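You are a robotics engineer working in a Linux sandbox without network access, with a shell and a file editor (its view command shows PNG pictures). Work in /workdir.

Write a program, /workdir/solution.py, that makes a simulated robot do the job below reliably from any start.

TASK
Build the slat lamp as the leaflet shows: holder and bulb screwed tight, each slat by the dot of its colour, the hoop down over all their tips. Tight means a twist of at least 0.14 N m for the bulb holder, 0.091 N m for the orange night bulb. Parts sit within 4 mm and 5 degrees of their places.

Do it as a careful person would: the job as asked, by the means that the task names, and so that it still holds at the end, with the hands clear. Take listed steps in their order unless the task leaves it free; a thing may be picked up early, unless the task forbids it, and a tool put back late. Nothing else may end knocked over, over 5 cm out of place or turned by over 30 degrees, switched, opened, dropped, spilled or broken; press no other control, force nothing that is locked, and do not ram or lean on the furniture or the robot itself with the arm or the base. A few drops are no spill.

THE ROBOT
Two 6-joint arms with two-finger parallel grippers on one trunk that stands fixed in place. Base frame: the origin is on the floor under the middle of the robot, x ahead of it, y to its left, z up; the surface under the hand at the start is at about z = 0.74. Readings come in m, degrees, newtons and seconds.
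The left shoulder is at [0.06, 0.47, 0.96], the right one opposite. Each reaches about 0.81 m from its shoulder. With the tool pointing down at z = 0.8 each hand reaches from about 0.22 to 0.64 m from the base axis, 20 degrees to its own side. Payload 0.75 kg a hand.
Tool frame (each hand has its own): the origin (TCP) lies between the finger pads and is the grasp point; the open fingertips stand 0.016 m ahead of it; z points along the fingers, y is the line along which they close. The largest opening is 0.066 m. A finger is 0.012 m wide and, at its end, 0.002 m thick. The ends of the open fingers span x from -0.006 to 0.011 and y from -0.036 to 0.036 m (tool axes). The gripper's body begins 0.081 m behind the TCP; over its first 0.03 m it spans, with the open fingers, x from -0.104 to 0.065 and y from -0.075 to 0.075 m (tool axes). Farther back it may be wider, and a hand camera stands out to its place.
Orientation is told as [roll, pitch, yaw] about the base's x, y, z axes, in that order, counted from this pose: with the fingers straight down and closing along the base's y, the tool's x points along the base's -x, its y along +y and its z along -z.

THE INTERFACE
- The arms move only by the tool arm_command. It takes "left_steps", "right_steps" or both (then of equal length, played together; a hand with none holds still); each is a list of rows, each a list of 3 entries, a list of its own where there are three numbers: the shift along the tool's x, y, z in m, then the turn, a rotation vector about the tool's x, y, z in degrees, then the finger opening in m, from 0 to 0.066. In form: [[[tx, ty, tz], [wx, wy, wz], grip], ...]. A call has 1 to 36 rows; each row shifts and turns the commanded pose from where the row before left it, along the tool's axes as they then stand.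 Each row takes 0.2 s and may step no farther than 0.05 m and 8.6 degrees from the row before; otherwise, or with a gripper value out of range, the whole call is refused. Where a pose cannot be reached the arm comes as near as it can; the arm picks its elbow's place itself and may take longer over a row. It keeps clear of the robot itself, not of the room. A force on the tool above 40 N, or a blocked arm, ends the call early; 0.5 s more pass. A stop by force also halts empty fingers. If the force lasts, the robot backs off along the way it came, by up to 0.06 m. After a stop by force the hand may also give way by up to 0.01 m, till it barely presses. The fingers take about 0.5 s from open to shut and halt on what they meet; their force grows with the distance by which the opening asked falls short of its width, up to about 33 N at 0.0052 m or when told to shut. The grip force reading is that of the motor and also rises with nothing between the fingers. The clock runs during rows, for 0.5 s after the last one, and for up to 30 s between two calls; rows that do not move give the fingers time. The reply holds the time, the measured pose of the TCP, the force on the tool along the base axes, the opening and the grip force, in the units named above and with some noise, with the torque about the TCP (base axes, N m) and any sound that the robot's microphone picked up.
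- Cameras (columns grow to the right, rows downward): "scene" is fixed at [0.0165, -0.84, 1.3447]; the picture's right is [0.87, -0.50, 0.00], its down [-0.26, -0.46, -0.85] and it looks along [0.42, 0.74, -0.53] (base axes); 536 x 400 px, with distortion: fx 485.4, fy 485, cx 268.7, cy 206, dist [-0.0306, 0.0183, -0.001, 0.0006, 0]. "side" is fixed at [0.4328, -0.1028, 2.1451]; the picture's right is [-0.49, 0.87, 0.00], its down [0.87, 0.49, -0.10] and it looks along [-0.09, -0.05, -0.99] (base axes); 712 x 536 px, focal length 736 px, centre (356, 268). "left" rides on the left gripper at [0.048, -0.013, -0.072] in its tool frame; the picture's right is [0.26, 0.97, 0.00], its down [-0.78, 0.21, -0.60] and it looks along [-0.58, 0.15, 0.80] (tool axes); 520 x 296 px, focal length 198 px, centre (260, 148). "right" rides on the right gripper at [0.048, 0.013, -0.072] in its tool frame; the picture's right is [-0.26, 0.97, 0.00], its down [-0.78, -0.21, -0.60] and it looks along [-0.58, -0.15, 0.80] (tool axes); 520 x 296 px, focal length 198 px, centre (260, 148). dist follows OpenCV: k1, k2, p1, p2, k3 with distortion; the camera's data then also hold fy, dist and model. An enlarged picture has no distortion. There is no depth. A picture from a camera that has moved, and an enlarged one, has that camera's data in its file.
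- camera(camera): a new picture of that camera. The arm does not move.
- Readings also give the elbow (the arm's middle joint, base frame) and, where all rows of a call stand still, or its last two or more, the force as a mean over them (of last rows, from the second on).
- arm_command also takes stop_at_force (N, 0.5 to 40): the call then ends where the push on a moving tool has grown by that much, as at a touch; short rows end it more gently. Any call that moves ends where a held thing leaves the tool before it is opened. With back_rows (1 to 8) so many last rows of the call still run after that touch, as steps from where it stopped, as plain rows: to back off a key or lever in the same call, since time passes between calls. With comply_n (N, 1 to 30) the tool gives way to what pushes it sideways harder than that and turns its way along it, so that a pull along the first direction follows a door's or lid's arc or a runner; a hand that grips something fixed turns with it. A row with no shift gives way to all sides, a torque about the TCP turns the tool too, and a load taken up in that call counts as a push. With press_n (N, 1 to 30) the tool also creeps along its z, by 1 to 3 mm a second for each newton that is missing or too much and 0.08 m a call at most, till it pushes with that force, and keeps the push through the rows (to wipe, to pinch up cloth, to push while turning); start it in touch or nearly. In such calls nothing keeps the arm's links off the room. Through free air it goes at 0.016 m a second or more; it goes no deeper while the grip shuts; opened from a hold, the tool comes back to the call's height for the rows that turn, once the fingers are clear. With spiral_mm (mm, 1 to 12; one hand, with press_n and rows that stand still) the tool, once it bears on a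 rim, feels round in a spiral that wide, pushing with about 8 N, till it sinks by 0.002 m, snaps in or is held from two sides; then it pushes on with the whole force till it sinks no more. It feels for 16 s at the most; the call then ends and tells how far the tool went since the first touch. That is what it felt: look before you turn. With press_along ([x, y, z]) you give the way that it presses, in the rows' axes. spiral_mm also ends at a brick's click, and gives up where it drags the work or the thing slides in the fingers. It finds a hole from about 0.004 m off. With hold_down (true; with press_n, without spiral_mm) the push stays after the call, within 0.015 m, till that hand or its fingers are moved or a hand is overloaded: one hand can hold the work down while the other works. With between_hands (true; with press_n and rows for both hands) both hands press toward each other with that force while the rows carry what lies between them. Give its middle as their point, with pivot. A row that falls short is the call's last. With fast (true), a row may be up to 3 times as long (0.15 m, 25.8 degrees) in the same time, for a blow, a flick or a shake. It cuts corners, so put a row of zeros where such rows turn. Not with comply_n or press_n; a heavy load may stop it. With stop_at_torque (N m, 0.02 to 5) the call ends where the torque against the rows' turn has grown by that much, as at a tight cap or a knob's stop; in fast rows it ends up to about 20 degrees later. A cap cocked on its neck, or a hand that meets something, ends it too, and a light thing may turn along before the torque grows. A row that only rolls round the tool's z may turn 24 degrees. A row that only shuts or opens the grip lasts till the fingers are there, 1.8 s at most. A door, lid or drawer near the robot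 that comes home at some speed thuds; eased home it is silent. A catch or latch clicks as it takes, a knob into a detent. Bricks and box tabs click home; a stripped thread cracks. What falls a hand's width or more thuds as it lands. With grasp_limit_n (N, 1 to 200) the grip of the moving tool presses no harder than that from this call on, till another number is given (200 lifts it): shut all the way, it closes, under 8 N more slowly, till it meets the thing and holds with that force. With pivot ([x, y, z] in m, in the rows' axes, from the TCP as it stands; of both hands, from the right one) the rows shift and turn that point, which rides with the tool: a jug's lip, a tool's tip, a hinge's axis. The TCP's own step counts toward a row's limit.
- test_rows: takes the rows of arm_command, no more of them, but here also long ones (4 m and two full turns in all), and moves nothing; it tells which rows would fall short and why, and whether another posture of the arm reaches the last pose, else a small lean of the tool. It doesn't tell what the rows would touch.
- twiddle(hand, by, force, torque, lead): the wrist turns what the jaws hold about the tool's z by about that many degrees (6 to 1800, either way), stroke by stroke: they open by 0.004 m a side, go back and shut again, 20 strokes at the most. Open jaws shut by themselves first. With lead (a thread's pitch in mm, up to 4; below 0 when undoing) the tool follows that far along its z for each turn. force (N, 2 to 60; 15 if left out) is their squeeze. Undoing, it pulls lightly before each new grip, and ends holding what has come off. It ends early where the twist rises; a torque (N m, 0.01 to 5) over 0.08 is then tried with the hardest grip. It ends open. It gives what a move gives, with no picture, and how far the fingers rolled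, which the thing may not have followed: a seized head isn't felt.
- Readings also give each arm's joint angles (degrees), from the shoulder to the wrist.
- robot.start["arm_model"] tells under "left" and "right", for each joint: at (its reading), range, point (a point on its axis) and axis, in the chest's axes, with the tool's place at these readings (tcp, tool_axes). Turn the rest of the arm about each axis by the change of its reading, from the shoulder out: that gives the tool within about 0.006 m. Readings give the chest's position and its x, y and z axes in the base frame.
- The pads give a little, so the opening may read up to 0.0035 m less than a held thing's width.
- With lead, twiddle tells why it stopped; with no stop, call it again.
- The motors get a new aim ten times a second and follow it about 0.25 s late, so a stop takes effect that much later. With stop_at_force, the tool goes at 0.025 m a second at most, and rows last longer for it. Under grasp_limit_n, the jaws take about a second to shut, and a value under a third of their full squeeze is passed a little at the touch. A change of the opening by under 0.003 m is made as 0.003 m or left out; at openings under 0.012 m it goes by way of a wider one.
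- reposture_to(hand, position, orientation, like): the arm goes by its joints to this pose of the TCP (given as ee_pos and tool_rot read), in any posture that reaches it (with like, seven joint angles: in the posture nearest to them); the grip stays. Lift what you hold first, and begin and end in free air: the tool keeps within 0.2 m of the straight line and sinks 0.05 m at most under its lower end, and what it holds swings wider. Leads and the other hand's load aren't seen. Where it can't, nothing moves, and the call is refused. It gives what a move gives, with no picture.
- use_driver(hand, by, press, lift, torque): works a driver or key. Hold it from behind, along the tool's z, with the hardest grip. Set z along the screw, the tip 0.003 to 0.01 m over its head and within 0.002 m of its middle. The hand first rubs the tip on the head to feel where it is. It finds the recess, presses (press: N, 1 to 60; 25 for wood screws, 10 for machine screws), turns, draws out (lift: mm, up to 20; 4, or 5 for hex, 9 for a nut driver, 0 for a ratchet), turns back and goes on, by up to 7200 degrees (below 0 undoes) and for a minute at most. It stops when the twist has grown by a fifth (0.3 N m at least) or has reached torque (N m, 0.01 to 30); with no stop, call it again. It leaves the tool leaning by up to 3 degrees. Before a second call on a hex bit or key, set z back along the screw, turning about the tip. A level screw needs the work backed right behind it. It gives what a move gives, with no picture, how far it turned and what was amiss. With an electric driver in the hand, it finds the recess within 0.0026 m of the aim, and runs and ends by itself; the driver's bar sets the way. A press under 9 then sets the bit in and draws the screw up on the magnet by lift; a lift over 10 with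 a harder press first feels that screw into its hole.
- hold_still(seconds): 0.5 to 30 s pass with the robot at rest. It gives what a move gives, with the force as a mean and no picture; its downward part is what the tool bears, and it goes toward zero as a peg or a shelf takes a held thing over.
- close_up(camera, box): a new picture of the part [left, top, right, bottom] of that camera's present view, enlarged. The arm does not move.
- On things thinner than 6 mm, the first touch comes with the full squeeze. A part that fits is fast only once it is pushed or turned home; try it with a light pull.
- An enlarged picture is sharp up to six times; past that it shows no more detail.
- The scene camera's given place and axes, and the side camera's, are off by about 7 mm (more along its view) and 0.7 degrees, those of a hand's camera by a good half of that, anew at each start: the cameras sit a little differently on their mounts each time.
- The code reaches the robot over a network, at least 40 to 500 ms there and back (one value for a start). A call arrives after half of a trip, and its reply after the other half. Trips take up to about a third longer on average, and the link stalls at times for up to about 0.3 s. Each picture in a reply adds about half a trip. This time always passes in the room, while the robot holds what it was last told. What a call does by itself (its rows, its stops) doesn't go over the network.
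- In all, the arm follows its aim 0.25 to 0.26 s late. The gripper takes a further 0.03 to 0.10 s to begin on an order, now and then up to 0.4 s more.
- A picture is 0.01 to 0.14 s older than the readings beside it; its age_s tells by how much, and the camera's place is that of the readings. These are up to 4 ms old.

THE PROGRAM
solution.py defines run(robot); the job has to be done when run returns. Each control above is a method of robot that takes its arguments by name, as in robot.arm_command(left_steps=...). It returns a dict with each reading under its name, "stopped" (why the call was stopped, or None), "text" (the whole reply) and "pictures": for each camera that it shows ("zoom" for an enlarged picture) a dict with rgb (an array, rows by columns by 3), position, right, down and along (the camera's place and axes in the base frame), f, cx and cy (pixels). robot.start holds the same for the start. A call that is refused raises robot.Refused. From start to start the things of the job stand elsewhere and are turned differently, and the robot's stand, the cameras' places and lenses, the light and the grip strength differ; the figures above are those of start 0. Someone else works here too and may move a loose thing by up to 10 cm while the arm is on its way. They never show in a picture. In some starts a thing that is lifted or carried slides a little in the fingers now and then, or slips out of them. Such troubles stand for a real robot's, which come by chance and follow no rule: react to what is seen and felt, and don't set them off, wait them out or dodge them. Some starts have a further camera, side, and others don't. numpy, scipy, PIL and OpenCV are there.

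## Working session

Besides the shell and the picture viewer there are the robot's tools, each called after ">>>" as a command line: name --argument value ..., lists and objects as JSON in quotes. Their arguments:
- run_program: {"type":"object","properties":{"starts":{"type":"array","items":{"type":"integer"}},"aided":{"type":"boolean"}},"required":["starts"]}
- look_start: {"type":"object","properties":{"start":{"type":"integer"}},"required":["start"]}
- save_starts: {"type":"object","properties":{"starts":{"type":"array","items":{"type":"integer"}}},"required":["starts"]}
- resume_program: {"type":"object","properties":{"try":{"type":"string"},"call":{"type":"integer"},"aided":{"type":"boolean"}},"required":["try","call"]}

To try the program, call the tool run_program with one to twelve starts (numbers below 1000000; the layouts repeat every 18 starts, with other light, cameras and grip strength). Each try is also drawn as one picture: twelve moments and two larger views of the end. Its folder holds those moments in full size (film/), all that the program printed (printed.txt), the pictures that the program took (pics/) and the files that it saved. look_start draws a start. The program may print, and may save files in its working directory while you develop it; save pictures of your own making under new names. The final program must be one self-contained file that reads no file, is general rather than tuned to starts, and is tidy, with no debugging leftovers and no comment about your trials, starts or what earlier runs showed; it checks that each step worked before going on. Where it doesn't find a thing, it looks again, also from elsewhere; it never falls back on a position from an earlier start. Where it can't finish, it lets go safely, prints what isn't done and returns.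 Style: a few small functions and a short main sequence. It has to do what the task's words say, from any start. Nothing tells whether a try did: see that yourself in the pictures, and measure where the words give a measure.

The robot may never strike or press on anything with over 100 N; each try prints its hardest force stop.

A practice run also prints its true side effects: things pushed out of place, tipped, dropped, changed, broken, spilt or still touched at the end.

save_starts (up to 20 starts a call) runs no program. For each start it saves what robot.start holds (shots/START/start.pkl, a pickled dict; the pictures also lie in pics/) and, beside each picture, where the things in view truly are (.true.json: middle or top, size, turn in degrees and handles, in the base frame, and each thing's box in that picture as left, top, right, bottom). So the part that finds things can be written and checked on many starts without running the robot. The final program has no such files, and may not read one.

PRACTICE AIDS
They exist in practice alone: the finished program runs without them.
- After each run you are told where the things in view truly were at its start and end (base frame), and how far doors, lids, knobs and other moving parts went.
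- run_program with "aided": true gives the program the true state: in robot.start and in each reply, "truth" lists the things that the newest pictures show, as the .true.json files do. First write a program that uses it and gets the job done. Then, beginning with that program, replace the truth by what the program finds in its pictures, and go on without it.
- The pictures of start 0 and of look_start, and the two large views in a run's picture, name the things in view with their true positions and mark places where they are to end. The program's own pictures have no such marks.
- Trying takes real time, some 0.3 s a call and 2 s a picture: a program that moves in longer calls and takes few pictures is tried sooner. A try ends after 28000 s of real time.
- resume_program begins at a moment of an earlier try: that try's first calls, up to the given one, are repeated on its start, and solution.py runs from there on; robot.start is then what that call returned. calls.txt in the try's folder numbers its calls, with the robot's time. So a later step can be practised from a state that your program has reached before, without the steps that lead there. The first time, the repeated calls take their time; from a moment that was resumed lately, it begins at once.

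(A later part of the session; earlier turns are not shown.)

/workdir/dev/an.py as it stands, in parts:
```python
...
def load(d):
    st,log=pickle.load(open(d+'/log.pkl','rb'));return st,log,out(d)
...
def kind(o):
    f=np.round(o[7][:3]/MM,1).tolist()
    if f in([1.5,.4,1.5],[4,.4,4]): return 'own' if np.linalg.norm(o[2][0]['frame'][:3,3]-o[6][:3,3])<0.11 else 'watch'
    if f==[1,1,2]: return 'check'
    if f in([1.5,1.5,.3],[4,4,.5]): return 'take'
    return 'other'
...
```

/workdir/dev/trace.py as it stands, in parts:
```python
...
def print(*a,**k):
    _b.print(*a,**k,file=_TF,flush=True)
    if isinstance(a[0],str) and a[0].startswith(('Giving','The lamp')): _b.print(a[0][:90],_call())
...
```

>>> run_program --starts '[1012,1013,1014,1015,1016,1017,1018,1019,1020,1021,1022,1023]'

```text
start 1012: the program ran to its end; ended at 1576 s after 790 calls; force stops 0; side effects: none; picture: runs/050_start1012/film.png
truly, at the start (base frame, m): shade slat middle [0.374, -0.245, 0.813], turned -90.0 degrees; shade slat middle [0.328, 0.065, 0.813], turned -90.0 degrees; shade slat middle [0.466, -0.245, 0.813], turned -90.0 degrees; shade slat middle [0.512, 0.065, 0.813], turned -90.0 degrees; shade slat middle [0.42, 0.065, 0.813], turned -90.0 degrees; shade slat middle [0.512, -0.245, 0.813], turned -90.0 degrees; shade slat middle [0.558, 0.065, 0.813], turned -90.0 degrees; shade slat middle [0.328, -0.245, 0.813], turned -90.0 degrees; shade slat middle [0.558, -0.245, 0.813], turned -90.0 degrees; shade slat middle [0.466, 0.065, 0.813], turned -90.0 degrees; shade slat middle [0.374, 0.065, 0.813], turned -90.0 degrees; shade slat middle [0.42, -0.245, 0.813], turned -90.0 degrees; grooved hoop middle [0.407, 0.17, 0.758], turned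 61.0 degrees; bulb holder middle [0.441, -0.315, 0.766], turned -32.0 degrees; orange night bulb middle [0.479, -0.366, 0.763], turned -73.0 degrees; slotted lamp base middle [0.455, -0.09, 0.771], turned -90.0 degrees
truly, at the end (base frame, m): shade slat middle [0.407, -0.09, 0.827], turned -91.0 degrees; shade slat middle [0.455, -0.041, 0.827], turned 179.0 degrees; shade slat middle [0.431, -0.048, 0.828], turned -150.0 degrees; shade slat middle [0.496, -0.065, 0.827], turned -61.0 degrees; shade slat middle [0.479, -0.047, 0.827], turned 151.0 degrees; shade slat middle [0.414, -0.113, 0.827], turned -61.0 degrees; shade slat middle [0.431, -0.131, 0.827], turned -30.0 degrees; shade slat middle [0.414, -0.066, 0.828], turned -120.0 degrees; shade slat middle [0.479, -0.131, 0.827], turned -150.0 degrees; shade slat middle [0.497, -0.113, 0.827], turned -120.0 degrees; shade slat middle [0.503, -0.089, 0.827], turned -90.0 degrees; shade slat middle [0.455, -0.137, 0.827], turned 180.0 degrees; grooved hoop middle [0.456, -0.09, 0.887], turned -173.0 degrees; bulb holder middle [0.455, -0.089, 0.8], turned -26.0 degrees; orange night bulb middle [0.455, -0.089, 0.832], turned -90.0 degrees
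Mishap: the holder is not where it was.
Mishap: the slat did not go all the way down.
The lamp is built.

start 1013: the program ran to its end; ended at 1552 s after 780 calls; force stops 0; side effects: none; picture: runs/050_start1013/film.png
truly, at the start (base frame, m): shade slat middle [0.424, -0.345, 0.813], turned -90.0 degrees; shade slat middle [0.378, -0.035, 0.813], turned -90.0 degrees; shade slat middle [0.516, -0.345, 0.813], turned -90.0 degrees; shade slat middle [0.562, -0.035, 0.813], turned -90.0 degrees; shade slat middle [0.47, -0.035, 0.813], turned -90.0 degrees; shade slat middle [0.562, -0.345, 0.813], turned -90.0 degrees; shade slat middle [0.608, -0.035, 0.813], turned -90.0 degrees; shade slat middle [0.378, -0.345, 0.813], turned -90.0 degrees; shade slat middle [0.608, -0.345, 0.813], turned -90.0 degrees; shade slat middle [0.516, -0.035, 0.813], turned -90.0 degrees; shade slat middle [0.424, -0.035, 0.813], turned -90.0 degrees; shade slat middle [0.47, -0.345, 0.813], turned -90.0 degrees; grooved hoop middle [0.533, 0.185, 0.758], turned 121.0 degrees; bulb holder middle [0.483, -0.513, 0.766], turned 177.0 degrees; orange night bulb middle [0.576, -0.458, 0.763], turned 96.0 degrees; slotted lamp base middle [0.505, -0.19, 0.771], turned -90.0 degrees
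truly, at the end (base frame, m): shade slat middle [0.457, -0.189, 0.827], turned -91.0 degrees; shade slat middle [0.463, -0.213, 0.827], turned -61.0 degrees; shade slat middle [0.48, -0.231, 0.827], turned 149.0 degrees; shade slat middle [0.464, -0.166, 0.827], turned -120.0 degrees; shade slat middle [0.529, -0.149, 0.827], turned 149.0 degrees; shade slat middle [0.506, -0.142, 0.827], turned 179.0 degrees; shade slat middle [0.553, -0.191, 0.827], turned -91.0 degrees; shade slat middle [0.547, -0.166, 0.827], turned -61.0 degrees; shade slat middle [0.528, -0.232, 0.827], turned -151.0 degrees; shade slat middle [0.546, -0.214, 0.827], turned -121.0 degrees; shade slat middle [0.481, -0.148, 0.827], turned -151.0 degrees; shade slat middle [0.505, -0.238, 0.827], turned 179.0 degrees; grooved hoop middle [0.505, -0.19, 0.887], turned 90.0 degrees; bulb holder middle [0.505, -0.19, 0.8], turned 161.0 degrees; orange night bulb middle [0.505, -0.19, 0.832], turned 44.0 degrees; slotted lamp base middle [0.505, -0.19, 0.771], turned -91.0 degrees
The lamp is built.

start 1014: the program ran to its end; ended at 1877 s after 812 calls; force stops 0; side effects: none; picture: runs/050_start1014/film.png
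truly, at the start (base frame, m): shade slat middle [0.324, -0.395, 0.813], turned -90.0 degrees; shade slat middle [0.278, -0.085, 0.813], turned -90.0 degrees; shade slat middle [0.416, -0.395, 0.813], turned -90.0 degrees; shade slat middle [0.462, -0.085, 0.813], turned -90.0 degrees; shade slat middle [0.37, -0.085, 0.813], turned -90.0 degrees; shade slat middle [0.462, -0.395, 0.813], turned -90.0 degrees; shade slat middle [0.508, -0.085, 0.813], turned -90.0 degrees; shade slat middle [0.278, -0.395, 0.813], turned -90.0 degrees; shade slat middle [0.508, -0.395, 0.813], turned -90.0 degrees; shade slat middle [0.416, -0.085, 0.813], turned -90.0 degrees; shade slat middle [0.324, -0.085, 0.813], turned -90.0 degrees; shade slat middle [0.37, -0.395, 0.813], turned -90.0 degrees; grooved hoop middle [0.374, 0.05, 0.758], turned -56.0 degrees; bulb holder middle [0.368, -0.707, 0.755], turned 98.0 degrees; orange night bulb middle [0.452, -0.655, 0.752], turned 74.0 degrees; slotted lamp base middle [0.405, -0.24, 0.771], turned -90.0 degrees
truly, at the end (base frame, m): shade slat middle [0.43, -0.199, 0.827], turned 149.0 degrees; shade slat middle [0.363, -0.263, 0.827], turned -62.0 degrees; shade slat middle [0.453, -0.24, 0.827], turned -91.0 degrees; shade slat middle [0.447, -0.217, 0.827], turned 119.0 degrees; shade slat middle [0.357, -0.239, 0.827], turned -92.0 degrees; shade slat middle [0.446, -0.265, 0.827], turned -121.0 degrees; shade slat middle [0.382, -0.198, 0.827], turned -151.0 degrees; shade slat middle [0.404, -0.288, 0.827], turned 178.0 degrees; shade slat middle [0.428, -0.282, 0.827], turned -151.0 degrees; shade slat middle [0.406, -0.192, 0.827], turned 179.0 degrees; shade slat middle [0.38, -0.281, 0.827], turned 149.0 degrees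; shade slat middle [0.364, -0.215, 0.827], turned -122.0 degrees; grooved hoop middle [0.406, -0.24, 0.887], turned -46.0 degrees; bulb holder middle [0.405, -0.24, 0.8], turned 27.0 degrees; orange night bulb middle [0.405, -0.24, 0.832], turned 9.0 degrees; slotted lamp base middle [0.405, -0.24, 0.771], turned -91.0 degrees
The lamp is built.

start 1015: the program ran to its end; ended at 1329 s after 706 calls; force stops 0; side effects: none; picture: runs/050_start1015/film.png
truly, at the start (base frame, m): shade slat middle [0.324, -0.195, 0.813], turned -90.0 degrees; shade slat middle [0.278, 0.115, 0.813], turned -90.0 degrees; shade slat middle [0.416, -0.195, 0.813], turned -90.0 degrees; shade slat middle [0.462, 0.115, 0.813], turned -90.0 degrees; shade slat middle [0.37, 0.115, 0.813], turned -90.0 degrees; shade slat middle [0.462, -0.195, 0.813], turned -90.0 degrees; shade slat middle [0.508, 0.115, 0.813], turned -90.0 degrees; shade slat middle [0.278, -0.195, 0.813], turned -90.0 degrees; shade slat middle [0.508, -0.195, 0.813], turned -90.0 degrees; shade slat middle [0.416, 0.115, 0.813], turned -90.0 degrees; shade slat middle [0.324, 0.115, 0.813], turned -90.0 degrees; shade slat middle [0.37, -0.195, 0.813], turned -90.0 degrees; grooved hoop middle [0.38, 0.221, 0.758], turned 167.0 degrees; bulb holder middle [0.376, -0.287, 0.766], turned 123.0 degrees; orange night bulb middle [0.439, -0.309, 0.763], turned 139.0 degrees; slotted lamp base middle [0.405, -0.04, 0.771], turned -90.0 degrees
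truly, at the end (base frame, m): shade slat middle [0.357, -0.04, 0.827], turned -91.0 degrees; shade slat middle [0.447, -0.065, 0.827], turned -120.0 degrees; shade slat middle [0.381, -0.082, 0.827], turned 150.0 degrees; shade slat middle [0.447, -0.017, 0.827], turned -60.0 degrees; shade slat middle [0.43, 0.001, 0.827], turned -30.0 degrees; shade slat middle [0.364, -0.064, 0.827], turned -61.0 degrees; shade slat middle [0.382, 0.001, 0.827], turned 30.0 degrees; shade slat middle [0.405, -0.088, 0.827], turned 180.0 degrees; shade slat middle [0.429, -0.082, 0.827], turned -150.0 degrees; shade slat middle [0.406, 0.008, 0.827], turned -1.0 degrees; shade slat middle [0.454, -0.04, 0.827], turned -90.0 degrees; shade slat middle [0.364, -0.016, 0.827], turned -121.0 degrees; grooved hoop middle [0.406, -0.04, 0.887], turned 60.0 degrees; bulb holder middle [0.406, -0.04, 0.8], turned 143.0 degrees; orange night bulb middle [0.406, -0.04, 0.832], turned -122.0 degrees
The lamp is built.

start 1016: the program ran to its end; ended at 1392 s after 741 calls; force stops 0; side effects: none; picture: runs/050_start1016/film.png
truly, at the start (base frame, m): shade slat middle [0.324, -0.195, 0.813], turned -90.0 degrees; shade slat middle [0.278, 0.115, 0.813], turned -90.0 degrees; shade slat middle [0.416, -0.195, 0.813], turned -90.0 degrees; shade slat middle [0.462, 0.115, 0.813], turned -90.0 degrees; shade slat middle [0.37, 0.115, 0.813], turned -90.0 degrees; shade slat middle [0.462, -0.195, 0.813], turned -90.0 degrees; shade slat middle [0.508, 0.115, 0.813], turned -90.0 degrees; shade slat middle [0.278, -0.195, 0.813], turned -90.0 degrees; shade slat middle [0.508, -0.195, 0.813], turned -90.0 degrees; shade slat middle [0.416, 0.115, 0.813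], turned -90.0 degrees; shade slat middle [0.324, 0.115, 0.813], turned -90.0 degrees; shade slat middle [0.37, -0.195, 0.813], turned -90.0 degrees; grooved hoop middle [0.377, 0.267, 0.758], turned -79.0 degrees; bulb holder middle [0.403, -0.249, 0.766], turned 61.0 degrees; orange night bulb middle [0.438, -0.413, 0.763], turned -140.0 degrees; slotted lamp base middle [0.405, -0.04, 0.771], turned -90.0 degrees
truly, at the end (base frame, m): shade slat middle [0.426, -0.079, 0.827], turned -149.0 degrees; shade slat middle [0.443, -0.061, 0.827], turned -120.0 degrees; shade slat middle [0.378, -0.08, 0.827], turned 151.0 degrees; shade slat middle [0.443, -0.013, 0.827], turned -59.0 degrees; shade slat middle [0.425, 0.004, 0.827], turned -29.0 degrees; shade slat middle [0.36, -0.063, 0.827], turned -59.0 degrees; shade slat middle [0.377, 0.004, 0.827], turned 31.0 degrees; shade slat middle [0.36, -0.014, 0.827], turned -120.0 degrees; shade slat middle [0.353, -0.038, 0.827], turned -89.0 degrees; shade slat middle [0.401, 0.01, 0.827], turned 1.0 degrees; shade slat middle [0.449, -0.037, 0.827], turned -90.0 degrees; shade slat middle [0.402, -0.086, 0.827], turned -179.0 degrees; grooved hoop middle [0.402, -0.038, 0.887], turned 100.0 degrees; bulb holder middle [0.401, -0.038, 0.8], turned -28.0 degrees; orange night bulb middle [0.401, -0.038, 0.832], turned -106.0 degrees
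The lamp is built.

start 1017: the program ran to its end; ended at 1479 s after 745 calls; force stops 0; side effects: none; picture: runs/050_start1017/film.png
truly, at the start (base frame, m): shade slat middle [0.374, -0.345, 0.813], turned -90.0 degrees; shade slat middle [0.328, -0.035, 0.813], turned -90.0 degrees; shade slat middle [0.466, -0.345, 0.813], turned -90.0 degrees; shade slat middle [0.512, -0.035, 0.813], turned -90.0 degrees; shade slat middle [0.42, -0.035, 0.813], turned -90.0 degrees; shade slat middle [0.512, -0.345, 0.813], turned -90.0 degrees; shade slat middle [0.558, -0.035, 0.813], turned -90.0 degrees; shade slat middle [0.328, -0.345, 0.813], turned -90.0 degrees; shade slat middle [0.558, -0.345, 0.813], turned -90.0 degrees; shade slat middle [0.466, -0.035, 0.813], turned -90.0 degrees; shade slat middle [0.374, -0.035, 0.813], turned -90.0 degrees; shade slat middle [0.42, -0.345, 0.813], turned -90.0 degrees; grooved hoop middle [0.466, 0.109, 0.758], turned -131.0 degrees; bulb holder middle [0.405, -0.53, 0.766], turned -112.0 degrees; orange night bulb middle [0.549, -0.601, 0.752], turned 110.0 degrees; slotted lamp base middle [0.455, -0.19, 0.771], turned -90.0 degrees
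truly, at the end (base frame, m): shade slat middle [0.408, -0.189, 0.827], turned -90.0 degrees; shade slat middle [0.413, -0.213, 0.827], turned -60.0 degrees; shade slat middle [0.432, -0.23, 0.827], turned 149.0 degrees; shade slat middle [0.413, -0.164, 0.827], turned -120.0 degrees; shade slat middle [0.48, -0.147, 0.827], turned 150.0 degrees; shade slat middle [0.456, -0.141, 0.827], turned -180.0 degrees; shade slat middle [0.503, -0.189, 0.828], turned -90.0 degrees; shade slat middle [0.497, -0.166, 0.827], turned 120.0 degrees; shade slat middle [0.48, -0.23, 0.827], turned -150.0 degrees; shade slat middle [0.497, -0.213, 0.827], turned -120.0 degrees; shade slat middle [0.432, -0.146, 0.827], turned -150.0 degrees; shade slat middle [0.456, -0.237, 0.827], turned -180.0 degrees; grooved hoop middle [0.454, -0.188, 0.887], turned -117.0 degrees; bulb holder middle [0.456, -0.189, 0.8], turned -52.0 degrees; orange night bulb middle [0.456, -0.189, 0.832], turned -84.0 degrees; slotted lamp base middle [0.456, -0.189, 0.771], turned -90.0 degrees
Mishap: the holder is not where it was.
The lamp is built.

start 1018: the program ran to its end; ended at 1626 s after 764 calls; force stops 0; side effects: none; picture: runs/050_start1018/film.png
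truly, at the start (base frame, m): shade slat middle [0.324, -0.195, 0.813], turned -90.0 degrees; shade slat middle [0.278, 0.115, 0.813], turned -90.0 degrees; shade slat middle [0.416, -0.195, 0.813], turned -90.0 degrees; shade slat middle [0.462, 0.115, 0.813], turned -90.0 degrees; shade slat middle [0.37, 0.115, 0.813], turned -90.0 degrees; shade slat middle [0.462, -0.195, 0.813], turned -90.0 degrees; shade slat middle [0.508, 0.115, 0.813], turned -90.0 degrees; shade slat middle [0.278, -0.195, 0.813], turned -90.0 degrees; shade slat middle [0.508, -0.195, 0.813], turned -90.0 degrees; shade slat middle [0.416, 0.115, 0.813], turned -90.0 degrees; shade slat middle [0.324, 0.115, 0.813], turned -90.0 degrees; shade slat middle [0.37, -0.195, 0.813], turned -90.0 degrees; grooved hoop middle [0.346, 0.248, 0.758], turned 10.0 degrees; bulb holder middle [0.328, -0.413, 0.766], turned -96.0 degrees; orange night bulb middle [0.397, -0.305, 0.763], turned 102.0 degrees; slotted lamp base middle [0.405, -0.04, 0.771], turned -90.0 degrees
truly, at the end (base frame, m): shade slat middle [0.429, -0.081, 0.827], turned -151.0 degrees; shade slat middle [0.447, -0.064, 0.827], turned -121.0 degrees; shade slat middle [0.381, -0.081, 0.827], turned 150.0 degrees; shade slat middle [0.447, -0.016, 0.827], turned -60.0 degrees; shade slat middle [0.43, 0.002, 0.827], turned -30.0 degrees; shade slat middle [0.364, -0.063, 0.827], turned -60.0 degrees; shade slat middle [0.382, 0.003, 0.827], turned 30.0 degrees; shade slat middle [0.405, -0.087, 0.827], turned 179.0 degrees; shade slat middle [0.357, -0.039, 0.827], turned -91.0 degrees; shade slat middle [0.406, 0.009, 0.827], turned 0.0 degrees; shade slat middle [0.453, -0.04, 0.827], turned -92.0 degrees; shade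 slat middle [0.364, -0.015, 0.827], turned -121.0 degrees; grooved hoop middle [0.405, -0.04, 0.887], turned 124.0 degrees; bulb holder middle [0.405, -0.039, 0.8], turned 139.0 degrees; orange night bulb middle [0.405, -0.039, 0.832], turned -120.0 degrees
Mishap: the slat did not go all the way down.
Mishap: the slat did not go all the way down.
The lamp is built.

start 1019: the program ran to its end; ended at 1396 s after 693 calls; force stops 0; side effects: none; picture: runs/050_start1019/film.png
truly, at the start (base frame, m): shade slat middle [0.324, -0.395, 0.813], turned -90.0 degrees; shade slat middle [0.278, -0.085, 0.813], turned -90.0 degrees; shade slat middle [0.416, -0.395, 0.813], turned -90.0 degrees; shade slat middle [0.462, -0.085, 0.813], turned -90.0 degrees; shade slat middle [0.37, -0.085, 0.813], turned -90.0 degrees; shade slat middle [0.462, -0.395, 0.813], turned -90.0 degrees; shade slat middle [0.508, -0.085, 0.813], turned -90.0 degrees; shade slat middle [0.278, -0.395, 0.813], turned -90.0 degrees; shade slat middle [0.508, -0.395, 0.813], turned -90.0 degrees; shade slat middle [0.416, -0.085, 0.813], turned -90.0 degrees; shade slat middle [0.324, -0.085, 0.813], turned -90.0 degrees; shade slat middle [0.37, -0.395, 0.813], turned -90.0 degrees; grooved hoop middle [0.418, 0.038, 0.758], turned -88.0 degrees; bulb holder middle [0.399, -0.492, 0.766], turned 132.0 degrees; orange night bulb middle [0.42, -0.658, 0.752], turned 44.0 degrees; slotted lamp base middle [0.405, -0.24, 0.771], turned -90.0 degrees
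truly, at the end (base frame, m): shade slat middle [0.43, -0.198, 0.827], turned 149.0 degrees; shade slat middle [0.364, -0.263, 0.827], turned -61.0 degrees; shade slat middle [0.381, -0.281, 0.827], turned 149.0 degrees; shade slat middle [0.448, -0.216, 0.827], turned 119.0 degrees; shade slat middle [0.357, -0.239, 0.827], turned -91.0 degrees; shade slat middle [0.447, -0.264, 0.827], turned -121.0 degrees; shade slat middle [0.453, -0.24, 0.827], turned -91.0 degrees; shade slat middle [0.405, -0.288, 0.827], turned 179.0 degrees; shade slat middle [0.429, -0.281, 0.827], turned -151.0 degrees; shade slat middle [0.406, -0.191, 0.827], turned 179.0 degrees; shade slat middle [0.382, -0.198, 0.827], turned -151.0 degrees; shade slat middle [0.364, -0.215, 0.827], turned -121.0 degrees; grooved hoop middle [0.407, -0.238, 0.887], turned -14.0 degrees; bulb holder middle [0.405, -0.239, 0.8], turned -32.0 degrees; orange night bulb middle [0.405, -0.239, 0.832], turned 4.0 degrees; slotted lamp base middle [0.405, -0.239, 0.771], turned -91.0 degrees
The lamp is built.

start 1020: the program ran to its end; ended at 1737 s after 757 calls; force stops 0; side effects: none; picture: runs/050_start1020/film.png
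truly, at the start (base frame, m): shade slat middle [0.374, -0.245, 0.813], turned -90.0 degrees; shade slat middle [0.328, 0.065, 0.813], turned -90.0 degrees; shade slat middle [0.466, -0.245, 0.813], turned -90.0 degrees; shade slat middle [0.512, 0.065, 0.813], turned -90.0 degrees; shade slat middle [0.42, 0.065, 0.813], turned -90.0 degrees; shade slat middle [0.512, -0.245, 0.813], turned -90.0 degrees; shade slat middle [0.558, 0.065, 0.813], turned -90.0 degrees; shade slat middle [0.328, -0.245, 0.813], turned -90.0 degrees; shade slat middle [0.558, -0.245, 0.813], turned -90.0 degrees; shade slat middle [0.466, 0.065, 0.813], turned -90.0 degrees; shade slat middle [0.374, 0.065, 0.813], turned -90.0 degrees; shade slat middle [0.42, -0.245, 0.813], turned -90.0 degrees; grooved hoop middle [0.47, 0.259, 0.758], turned -147.0 degrees; bulb holder middle [0.396, -0.423, 0.766], turned -158.0 degrees; orange night bulb middle [0.538, -0.414, 0.763], turned 88.0 degrees; slotted lamp base middle [0.455, -0.09, 0.771], turned -90.0 degrees
truly, at the end (base frame, m): shade slat middle [0.479, -0.132, 0.827], turned -151.0 degrees; shade slat middle [0.456, -0.042, 0.827], turned 179.0 degrees; shade slat middle [0.432, -0.048, 0.827], turned -151.0 degrees; shade slat middle [0.497, -0.067, 0.827], turned -61.0 degrees; shade slat middle [0.48, -0.049, 0.827], turned 149.0 degrees; shade slat middle [0.413, -0.113, 0.827], turned -61.0 degrees; shade slat middle [0.431, -0.131, 0.827], turned -32.0 degrees; shade slat middle [0.454, -0.138, 0.827], turned 179.0 degrees; shade slat middle [0.407, -0.089, 0.827], turned -92.0 degrees; shade slat middle [0.496, -0.114, 0.827], turned -121.0 degrees; shade slat middle [0.503, -0.091, 0.827], turned -91.0 degrees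; shade slat middle [0.414, -0.065, 0.827], turned -121.0 degrees; grooved hoop middle [0.456, -0.091, 0.887], turned 137.0 degrees; bulb holder middle [0.455, -0.09, 0.8], turned 151.0 degrees; orange night bulb middle [0.455, -0.09, 0.832], turned -127.0 degrees
The lamp is built.

start 1021: the program ran to its end; ended at 1404 s after 734 calls; force stops 0; side effects: none; picture: runs/050_start1021/film.png
truly, at the start (base frame, m): shade slat middle [0.324, -0.245, 0.813], turned -90.0 degrees; shade slat middle [0.278, 0.065, 0.813], turned -90.0 degrees; shade slat middle [0.416, -0.245, 0.813], turned -90.0 degrees; shade slat middle [0.462, 0.065, 0.813], turned -90.0 degrees; shade slat middle [0.37, 0.065, 0.813], turned -90.0 degrees; shade slat middle [0.462, -0.245, 0.813], turned -90.0 degrees; shade slat middle [0.508, 0.065, 0.813], turned -90.0 degrees; shade slat middle [0.278, -0.245, 0.813], turned -90.0 degrees; shade slat middle [0.508, -0.245, 0.813], turned -90.0 degrees; shade slat middle [0.416, 0.065, 0.813], turned -90.0 degrees; shade slat middle [0.324, 0.065, 0.813], turned -90.0 degrees; shade slat middle [0.37, -0.245, 0.813], turned -90.0 degrees; grooved hoop middle [0.416, 0.165, 0.758], turned -94.0 degrees; bulb holder middle [0.386, -0.34, 0.766], turned 173.0 degrees; orange night bulb middle [0.493, -0.379, 0.763], turned -11.0 degrees; slotted lamp base middle [0.405, -0.09, 0.771], turned -90.0 degrees
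truly, at the end (base frame, m): shade slat middle [0.357, -0.089, 0.827], turned -91.0 degrees; shade slat middle [0.363, -0.113, 0.827], turned -61.0 degrees; shade slat middle [0.453, -0.089, 0.827], turned -91.0 degrees; shade slat middle [0.447, -0.065, 0.827], turned -60.0 degrees; shade slat middle [0.429, -0.048, 0.827], turned 149.0 degrees; shade slat middle [0.405, -0.041, 0.827], turned 180.0 degrees; shade slat middle [0.381, -0.13, 0.827], turned -31.0 degrees; shade slat middle [0.364, -0.066, 0.827], turned -120.0 degrees; shade slat middle [0.429, -0.131, 0.827], turned -151.0 degrees; shade slat middle [0.447, -0.113, 0.827], turned -120.0 degrees; shade slat middle [0.382, -0.048, 0.827], turned -150.0 degrees; shade slat middle [0.405, -0.137, 0.827], turned 179.0 degrees; grooved hoop middle [0.406, -0.09, 0.887], turned 176.0 degrees; bulb holder middle [0.405, -0.089, 0.8], turned -30.0 degrees; orange night bulb middle [0.405, -0.089, 0.832], turned 72.0 degrees
The lamp is built.

start 1022: the program ran to its end; ended at 1455 s after 718 calls; force stops 0; side effects: none; picture: runs/050_start1022/film.png
truly, at the start (base frame, m): shade slat middle [0.324, -0.295, 0.813], turned -90.0 degrees; shade slat middle [0.278, 0.015, 0.813], turned -90.0 degrees; shade slat middle [0.416, -0.295, 0.813], turned -90.0 degrees; shade slat middle [0.462, 0.015, 0.813], turned -90.0 degrees; shade slat middle [0.37, 0.015, 0.813], turned -90.0 degrees; shade slat middle [0.462, -0.295, 0.813], turned -90.0 degrees; shade slat middle [0.508, 0.015, 0.813], turned -90.0 degrees; shade slat middle [0.278, -0.295, 0.813], turned -90.0 degrees; shade slat middle [0.508, -0.295, 0.813], turned -90.0 degrees; shade slat middle [0.416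, 0.015, 0.813], turned -90.0 degrees; shade slat middle [0.324, 0.015, 0.813], turned -90.0 degrees; shade slat middle [0.37, -0.295, 0.813], turned -90.0 degrees; grooved hoop middle [0.417, 0.196, 0.758], turned -13.0 degrees; bulb holder middle [0.403, -0.443, 0.766], turned -17.0 degrees; orange night bulb middle [0.492, -0.503, 0.763], turned -174.0 degrees; slotted lamp base middle [0.405, -0.14, 0.771], turned -90.0 degrees
truly, at the end (base frame, m): shade slat middle [0.357, -0.139, 0.827], turned -91.0 degrees; shade slat middle [0.363, -0.163, 0.827], turned -61.0 degrees; shade slat middle [0.381, -0.181, 0.827], turned 149.0 degrees; shade slat middle [0.364, -0.116, 0.827], turned -122.0 degrees; shade slat middle [0.43, -0.099, 0.827], turned 149.0 degrees; shade slat middle [0.405, -0.092, 0.827], turned 179.0 degrees; shade slat middle [0.453, -0.14, 0.827], turned -92.0 degrees; shade slat middle [0.447, -0.116, 0.827], turned -61.0 degrees; shade slat middle [0.429, -0.182, 0.827], turned -151.0 degrees; shade slat middle [0.447, -0.165, 0.827], turned -121.0 degrees; shade slat middle [0.382, -0.098, 0.827], turned -151.0 degrees; shade slat middle [0.405, -0.188, 0.827], turned 178.0 degrees; grooved hoop middle [0.406, -0.141, 0.887], turned 61.0 degrees; bulb holder middle [0.405, -0.14, 0.8], turned -14.0 degrees; orange night bulb middle [0.405, -0.14, 0.832], turned 71.0 degrees
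The lamp is built.

start 1023: the program ran to its end; ended at 1571 s after 772 calls; force stops 0; side effects: none; picture: runs/050_start1023/film.png
truly, at the start (base frame, m): shade slat middle [0.324, -0.195, 0.813], turned -90.0 degrees; shade slat middle [0.278, 0.115, 0.813], turned -90.0 degrees; shade slat middle [0.416, -0.195, 0.813], turned -90.0 degrees; shade slat middle [0.462, 0.115, 0.813], turned -90.0 degrees; shade slat middle [0.37, 0.115, 0.813], turned -90.0 degrees; shade slat middle [0.462, -0.195, 0.813], turned -90.0 degrees; shade slat middle [0.508, 0.115, 0.813], turned -90.0 degrees; shade slat middle [0.278, -0.195, 0.813], turned -90.0 degrees; shade slat middle [0.508, -0.195, 0.813], turned -90.0 degrees; shade slat middle [0.416, 0.115, 0.813], turned -90.0 degrees; shade slat middle [0.324, 0.115, 0.813], turned -90.0 degrees; shade slat middle [0.37, -0.195, 0.813], turned -90.0 degrees; grooved hoop middle [0.4, 0.292, 0.758], turned -86.0 degrees; bulb holder middle [0.366, -0.401, 0.766], turned -178.0 degrees; orange night bulb middle [0.419, -0.329, 0.763], turned -49.0 degrees; slotted lamp base middle [0.405, -0.04, 0.771], turned -90.0 degrees
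truly, at the end (base frame, m): shade slat middle [0.357, -0.039, 0.827], turned -92.0 degrees; shade slat middle [0.446, -0.064, 0.827], turned -121.0 degrees; shade slat middle [0.381, -0.081, 0.827], turned -31.0 degrees; shade slat middle [0.447, -0.016, 0.827], turned -61.0 degrees; shade slat middle [0.43, 0.002, 0.827], turned -30.0 degrees; shade slat middle [0.363, -0.063, 0.827], turned -61.0 degrees; shade slat middle [0.382, 0.002, 0.827], turned 29.0 degrees; shade slat middle [0.404, -0.088, 0.827], turned 179.0 degrees; shade slat middle [0.429, -0.082, 0.827], turned -151.0 degrees; shade slat middle [0.406, 0.008, 0.827], turned -1.0 degrees; shade slat middle [0.453, -0.04, 0.827], turned -92.0 degrees; shade slat middle [0.364, -0.015, 0.827], turned -121.0 degrees; grooved hoop middle [0.406, -0.039, 0.887], turned 154.0 degrees; bulb holder middle [0.405, -0.04, 0.8], turned 152.0 degrees; orange night bulb middle [0.405, -0.04, 0.832], turned -125.0 degrees
Mishap: the slat did not go all the way down.
The lamp is built.
```

```bash
cd /workdir && ls runs/050_start1016 runs/050_start1016/film; ls runs/050_start1016/pics | wc -l; ls runs/050_start1016/pics | tail -8; sed -n 150,156p runs/050_start1016/calls.txt | cut -c1-300; md5sum solution.py runs/050_start1016/solution.py
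```

```text
runs/050_start1016:
calls.txt
film
film.png
pics
printed.txt
solution.py

runs/050_start1016/film:
00_0s.png
01_40s.png
02_93s.png
03_149s.png
04_222s.png
05_313s.png
06_486s.png
07_666s.png
08_899s.png
09_1051s.png
10_1231s.png
11_1392s.png
230
772_zoom.json
772_zoom.png
778_zoom.json
778_zoom.png
791_zoom.json
791_zoom.png
796_zoom.json
796_zoom.png
150 382.2 s arm_command
151 387.2 s arm_command
152 389.4 s arm_command
153 389.5 s close_up
154 390.9 s arm_command
155 392.3 s arm_command
156 393.5 s arm_command
e23d3192a9f95a600642d2fb1b41649d  solution.py
e23d3192a9f95a600642d2fb1b41649d  runs/050_start1016/solution.py
```

View /workdir/runs/050_start1016/film.png

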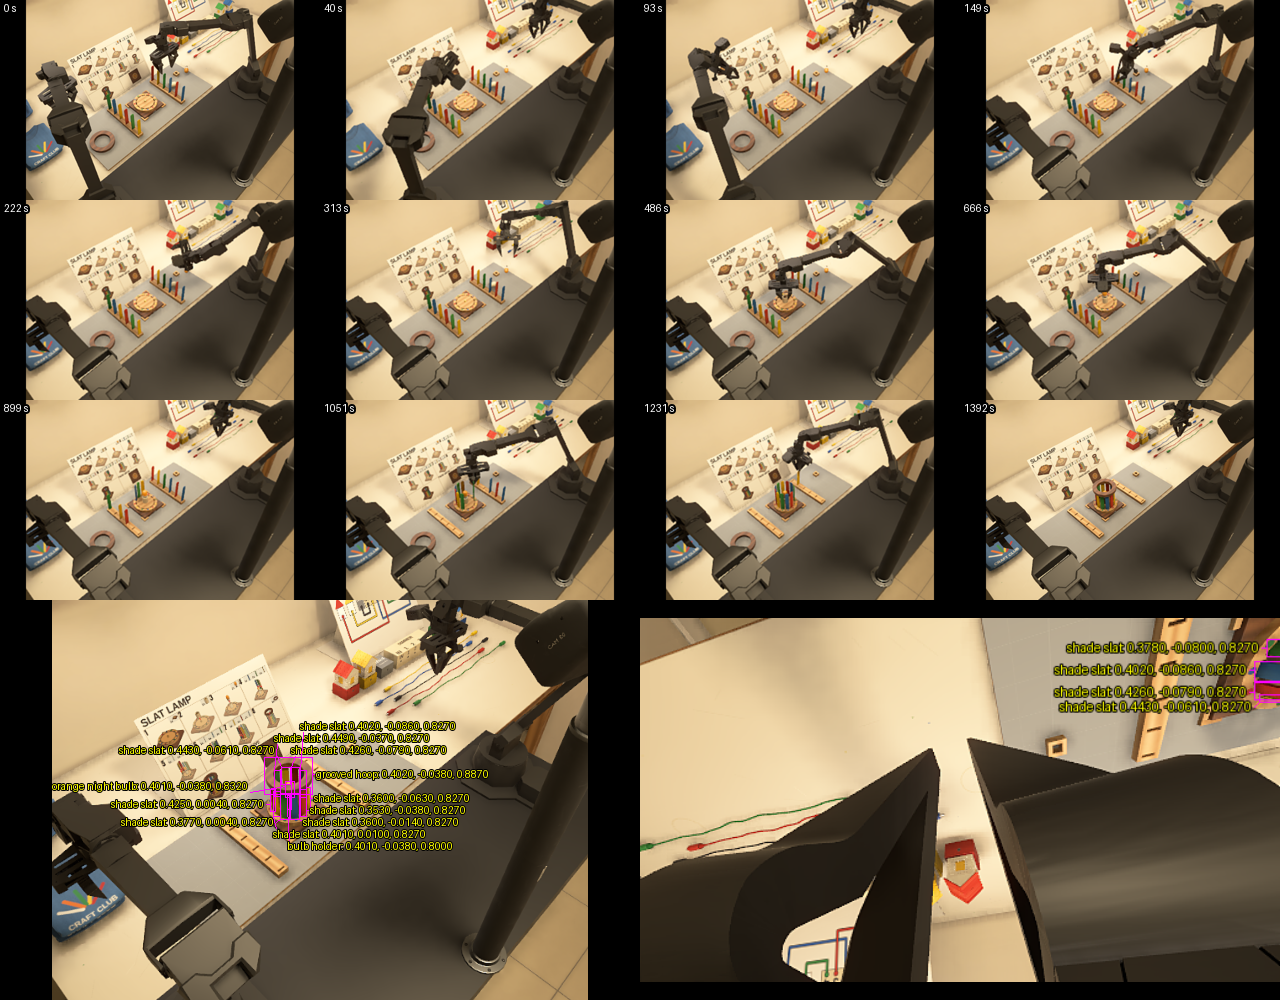

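```bash
cd /workdir && rm -f m.png && cat runs/050_start1016/pics/796_zoom.json | head -c 600; echo; python3 - <<'E'
import glob,json,cv2,numpy as np
base={1012:(.455,-.089),1013:(.505,-.19),1014:(.405,-.24),1015:(.406,-.04),1016:(.401,-.038),1017:(.456,-.189),1018:(.405,-.039),1019:(.405,-.239),1020:(.455,-.09),1021:(.405,-.089),1022:(.405,-.14),1023:(.405,-.04)}
for s in (1016,):
    fs=sorted(glob.glob(f'runs/050_start{s}/pics/*.png'),key=lambda f:int(f.split('/')[-1].split('_')[0]))[-12:]
    ims=[cv2.putText(cv2.resize(cv2.imread(f),(400,228)),f.split('/')[-1],(4,16),0,.5,(0,0,255),1) for f in fs]
    cv2.imwrite('m.png',np.vstack([np.hstack(ims[i:i+3]) for i in range(0,12,3)]))
E
```

```text
{"position": [0.3311, -0.0628, 1.0343], "right": [0.0646, -0.9889, -0.1342], "down": [-0.9787, -0.0365, -0.2022], "along": [0.195, 0.1444, -0.9702], "f": 275.1, "cx": 272.5, "cy": 205.7, "age_s": 0.108}
```

View /workdir/m.png

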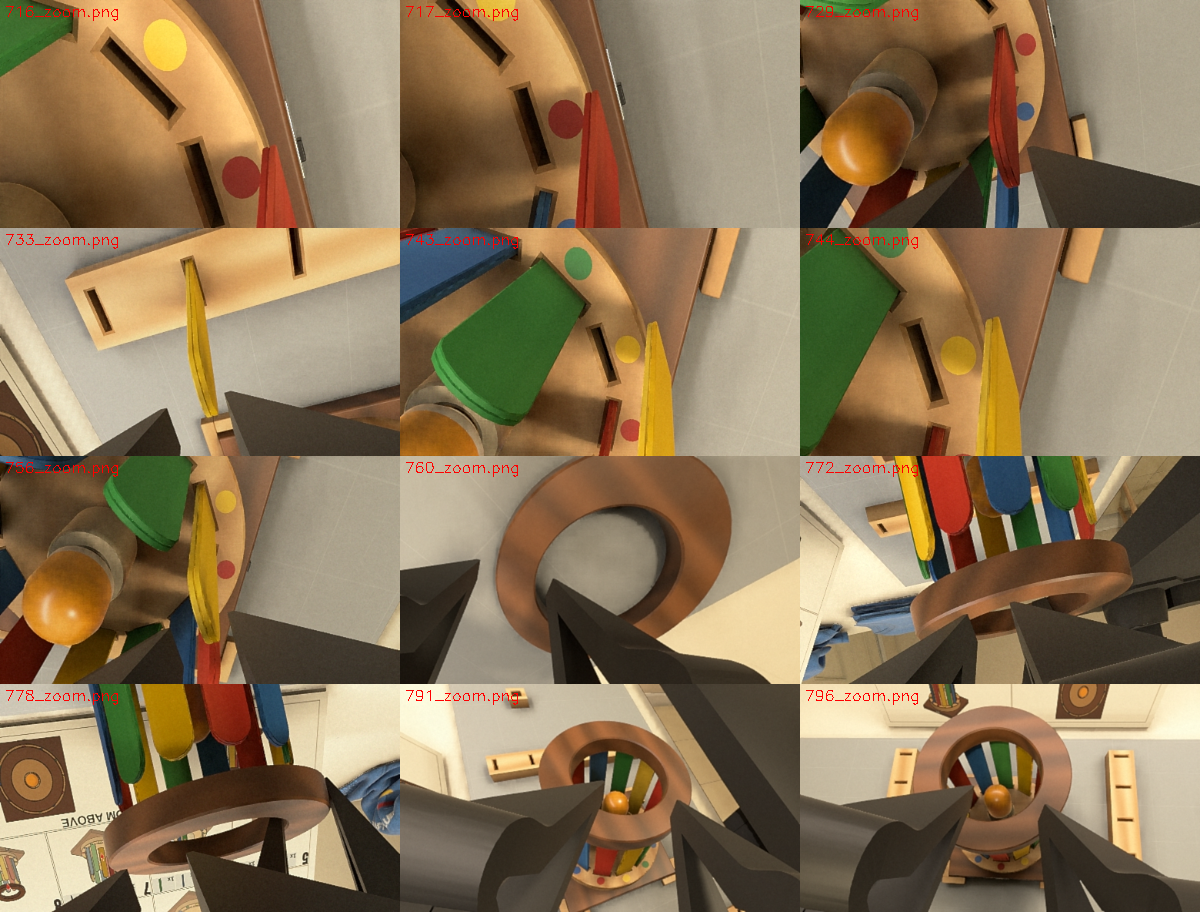

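```bash
cd /workdir && rm -f m.png && python3 - <<'E'
import glob,json,cv2,numpy as np
base={1012:(.455,-.089),1013:(.505,-.19),1014:(.405,-.24),1015:(.406,-.04),1016:(.401,-.038),1017:(.456,-.189),1018:(.405,-.039),1019:(.405,-.239),1020:(.455,-.09),1021:(.405,-.089),1022:(.405,-.14),1023:(.405,-.04)}
tiles=[]
for s,b in base.items():
    fs=sorted(glob.glob(f'runs/050_start{s}/pics/*.png'),key=lambda f:int(f.split('/')[-1].split('_')[0]))[-2:]
    for f in fs:
        j=json.load(open(f[:-3]+'json'));im=cv2.imread(f);R=np.array([j['right'],j['down'],j['along']])
        p=R@(np.r_[b,.83]-j['position']);u=np.array([j['cx'],j['cy']])+j['f']*p[:2]/p[2];h=j['f']*.115/p[2]
        M=np.array([[100/h,0,100-u[0]*100/h],[0,100/h,100-u[1]*100/h]])*1.1
        tiles.append(cv2.putText(cv2.warpAffine(im,M,(220,220),flags=cv2.INTER_CUBIC),str(s),(4,16),0,.5,(0,0,255),1))
cv2.imwrite('m.png',np.vstack([np.hstack(tiles[i:i+6]) for i in range(0,24,6)]))
E
```

```text
(no output)
```

View /workdir/m.png

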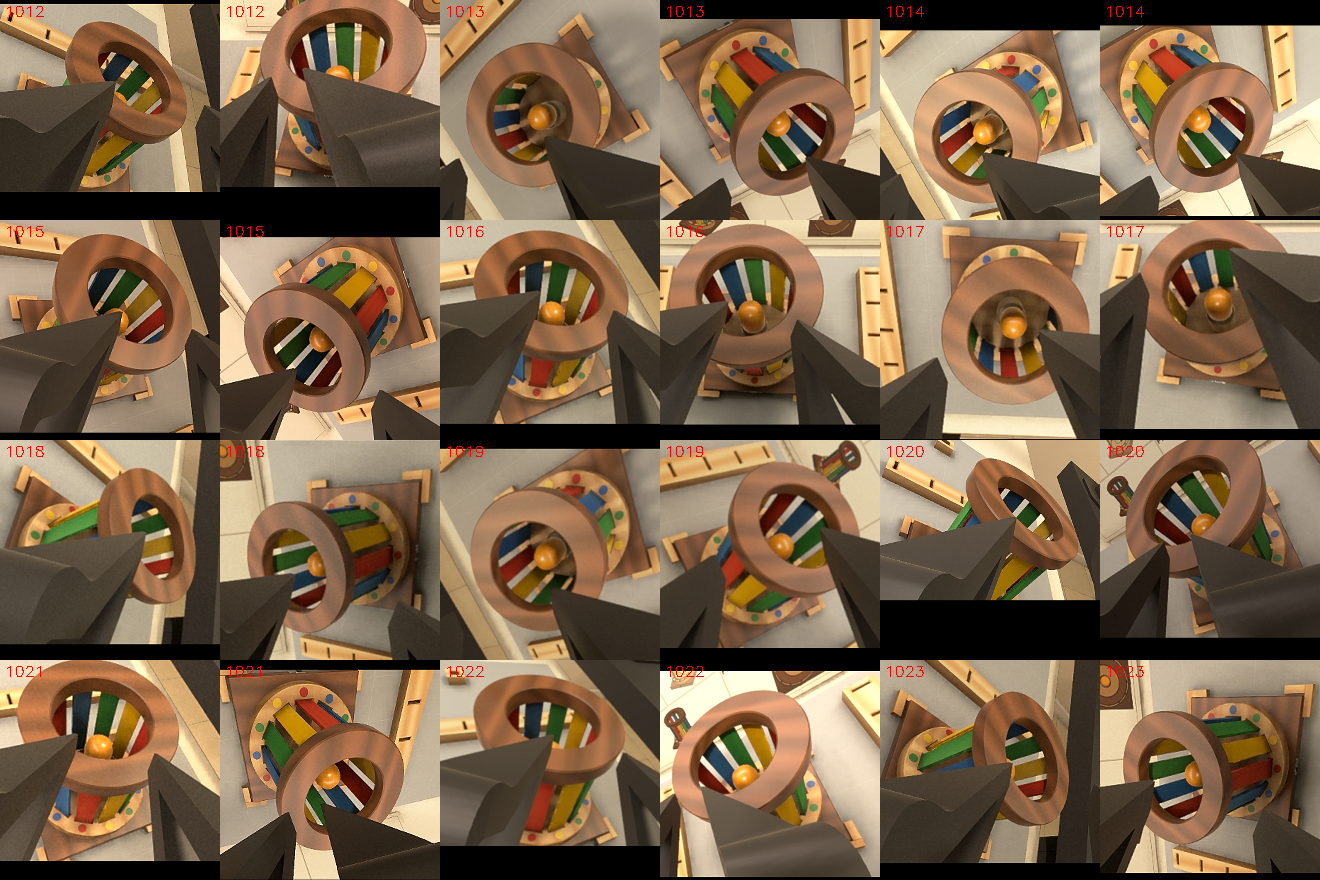

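```bash
cd /workdir && python3 - <<'E'
import numpy as np,glob
def show(d):
    L=[l.split() for l in open(d+'/calls.txt') if l[0].isdigit()]
    t=np.array([float(l[1]) for l in L]);dt=np.diff(t,prepend=0);kind=[l[3] for l in L]
    runs=[];i=0
    while i<len(L):
        j=i
        while j<len(L) and kind[j]=='arm_command': j+=1
        if j-i>45: runs.append((i,j))
        i=j+1
    for i,j in runs: print(d[-9:],i,j-i,' '.join(f'{x:.1f}' for x in dt[j-13:j]))
for d in ['runs/046_start1006','runs/046_start290']+sorted(glob.glob('runs/050_*')): show(d)
E
rm -f m.png; python3 - <<'E'
import cv2
im=cv2.imread('/workdir/runs/045_start1006/film.png');print(im.shape)
cv2.imwrite('/workdir/m.png',cv2.resize(im[600:],None,fx=1.2,fy=1.2,interpolation=cv2.INTER_CUBIC))
E
```

```text
start1006 144 118 1.6 3.3 1.5 1.8 1.4 1.4 1.4 1.1 1.7 2.4 13.2 2.6 2.0
start1006 316 63 1.4 1.4 1.4 1.6 3.5 1.4 2.0 1.6 1.0 1.6 2.4 8.1 1.0
_start290 142 118 2.4 3.4 1.3 1.7 1.4 1.3 1.4 0.9 1.6 2.5 6.0 3.0 1.9
_start290 293 64 1.3 1.4 1.5 3.5 1.3 2.3 1.4 1.3 2.0 1.0 1.5 2.6 7.2
start1012 160 119 3.2 1.2 1.5 1.2 1.1 1.2 0.7 1.4 2.3 9.4 0.7 6.4 1.7
start1012 313 65 1.2 1.1 3.2 1.1 1.8 1.1 1.2 0.7 1.4 2.1 4.0 2.8 1.7
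start1013 147 118 1.5 3.4 1.3 1.6 1.3 1.3 1.3 0.9 1.5 2.3 12.2 3.7 1.9
start1013 320 65 1.3 1.5 3.2 1.3 1.9 1.3 1.3 0.9 1.5 2.3 7.0 3.2 1.9
start1014 238 124 1.5 1.6 1.7 3.5 1.6 1.7 1.5 1.1 1.8 2.5 5.9 6.5 2.2
start1014 399 63 1.5 1.6 1.5 1.7 3.5 1.6 1.7 1.5 1.1 1.8 2.5 6.2 2.2
start1015 136 120 3.2 1.2 1.5 1.2 1.2 1.2 0.9 1.2 2.4 10.6 3.6 4.0 1.7
start1015 291 65 1.2 1.4 3.3 1.2 1.6 1.2 1.3 0.8 1.4 2.0 4.9 2.6 1.9
start1016 153 119 3.1 1.2 1.6 1.2 1.2 1.1 1.2 0.8 1.4 2.4 5.8 6.1 1.8
start1016 305 64 1.2 1.1 1.4 3.2 1.2 1.7 1.2 1.2 0.8 1.4 2.2 6.3 2.0
start1017 160 117 1.2 1.4 3.3 1.2 1.5 1.2 1.3 0.8 1.5 2.4 4.6 4.7 1.8
start1017 312 67 1.5 3.2 1.2 1.7 1.3 1.2 1.8 0.8 1.5 2.4 5.4 1.8 1.7
start1018 131 118 1.6 3.4 1.4 1.8 1.4 1.4 1.4 1.1 1.6 2.4 6.9 3.2 1.8
start1018 282 66 1.6 3.3 1.4 2.0 1.9 1.0 1.4 1.0 1.6 2.4 4.4 3.6 2.2
start1019 141 117 1.3 1.6 3.3 1.4 1.6 1.3 1.3 1.0 1.5 2.5 7.2 6.0 1.8
start1019 294 64 1.3 1.4 1.9 3.4 1.3 1.5 1.4 1.4 0.9 1.6 2.5 5.2 2.0
start1020 134 118 1.5 3.5 1.6 1.7 1.5 1.5 1.5 1.1 1.7 2.7 5.0 4.4 1.9
start1020 286 65 1.6 1.7 3.5 1.5 1.7 1.5 1.5 1.1 1.6 2.5 3.8 3.5 2.1
start1021 139 117 1.2 1.4 3.1 1.2 1.7 1.2 1.2 0.7 1.4 2.2 4.8 3.1 1.8
start1021 290 65 1.2 1.5 3.2 1.2 1.7 1.2 1.6 1.2 0.8 1.3 2.2 4.6 2.2
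start1022 138 118 1.3 3.3 1.4 2.1 1.4 1.3 0.9 1.6 2.6 9.4 0.9 4.1 2.0
start1022 290 71 1.4 2.0 1.8 1.6 3.3 1.3 1.8 1.3 0.9 1.6 2.3 6.5 2.2
start1023 160 117 1.3 1.6 3.3 1.3 1.8 1.3 1.3 1.0 1.5 2.6 8.0 3.3 2.0
start1023 312 65 1.4 1.5 3.4 1.3 2.0 1.4 1.4 1.0 1.5 2.6 5.3 3.0 1.9
(1000, 1280, 3)
```

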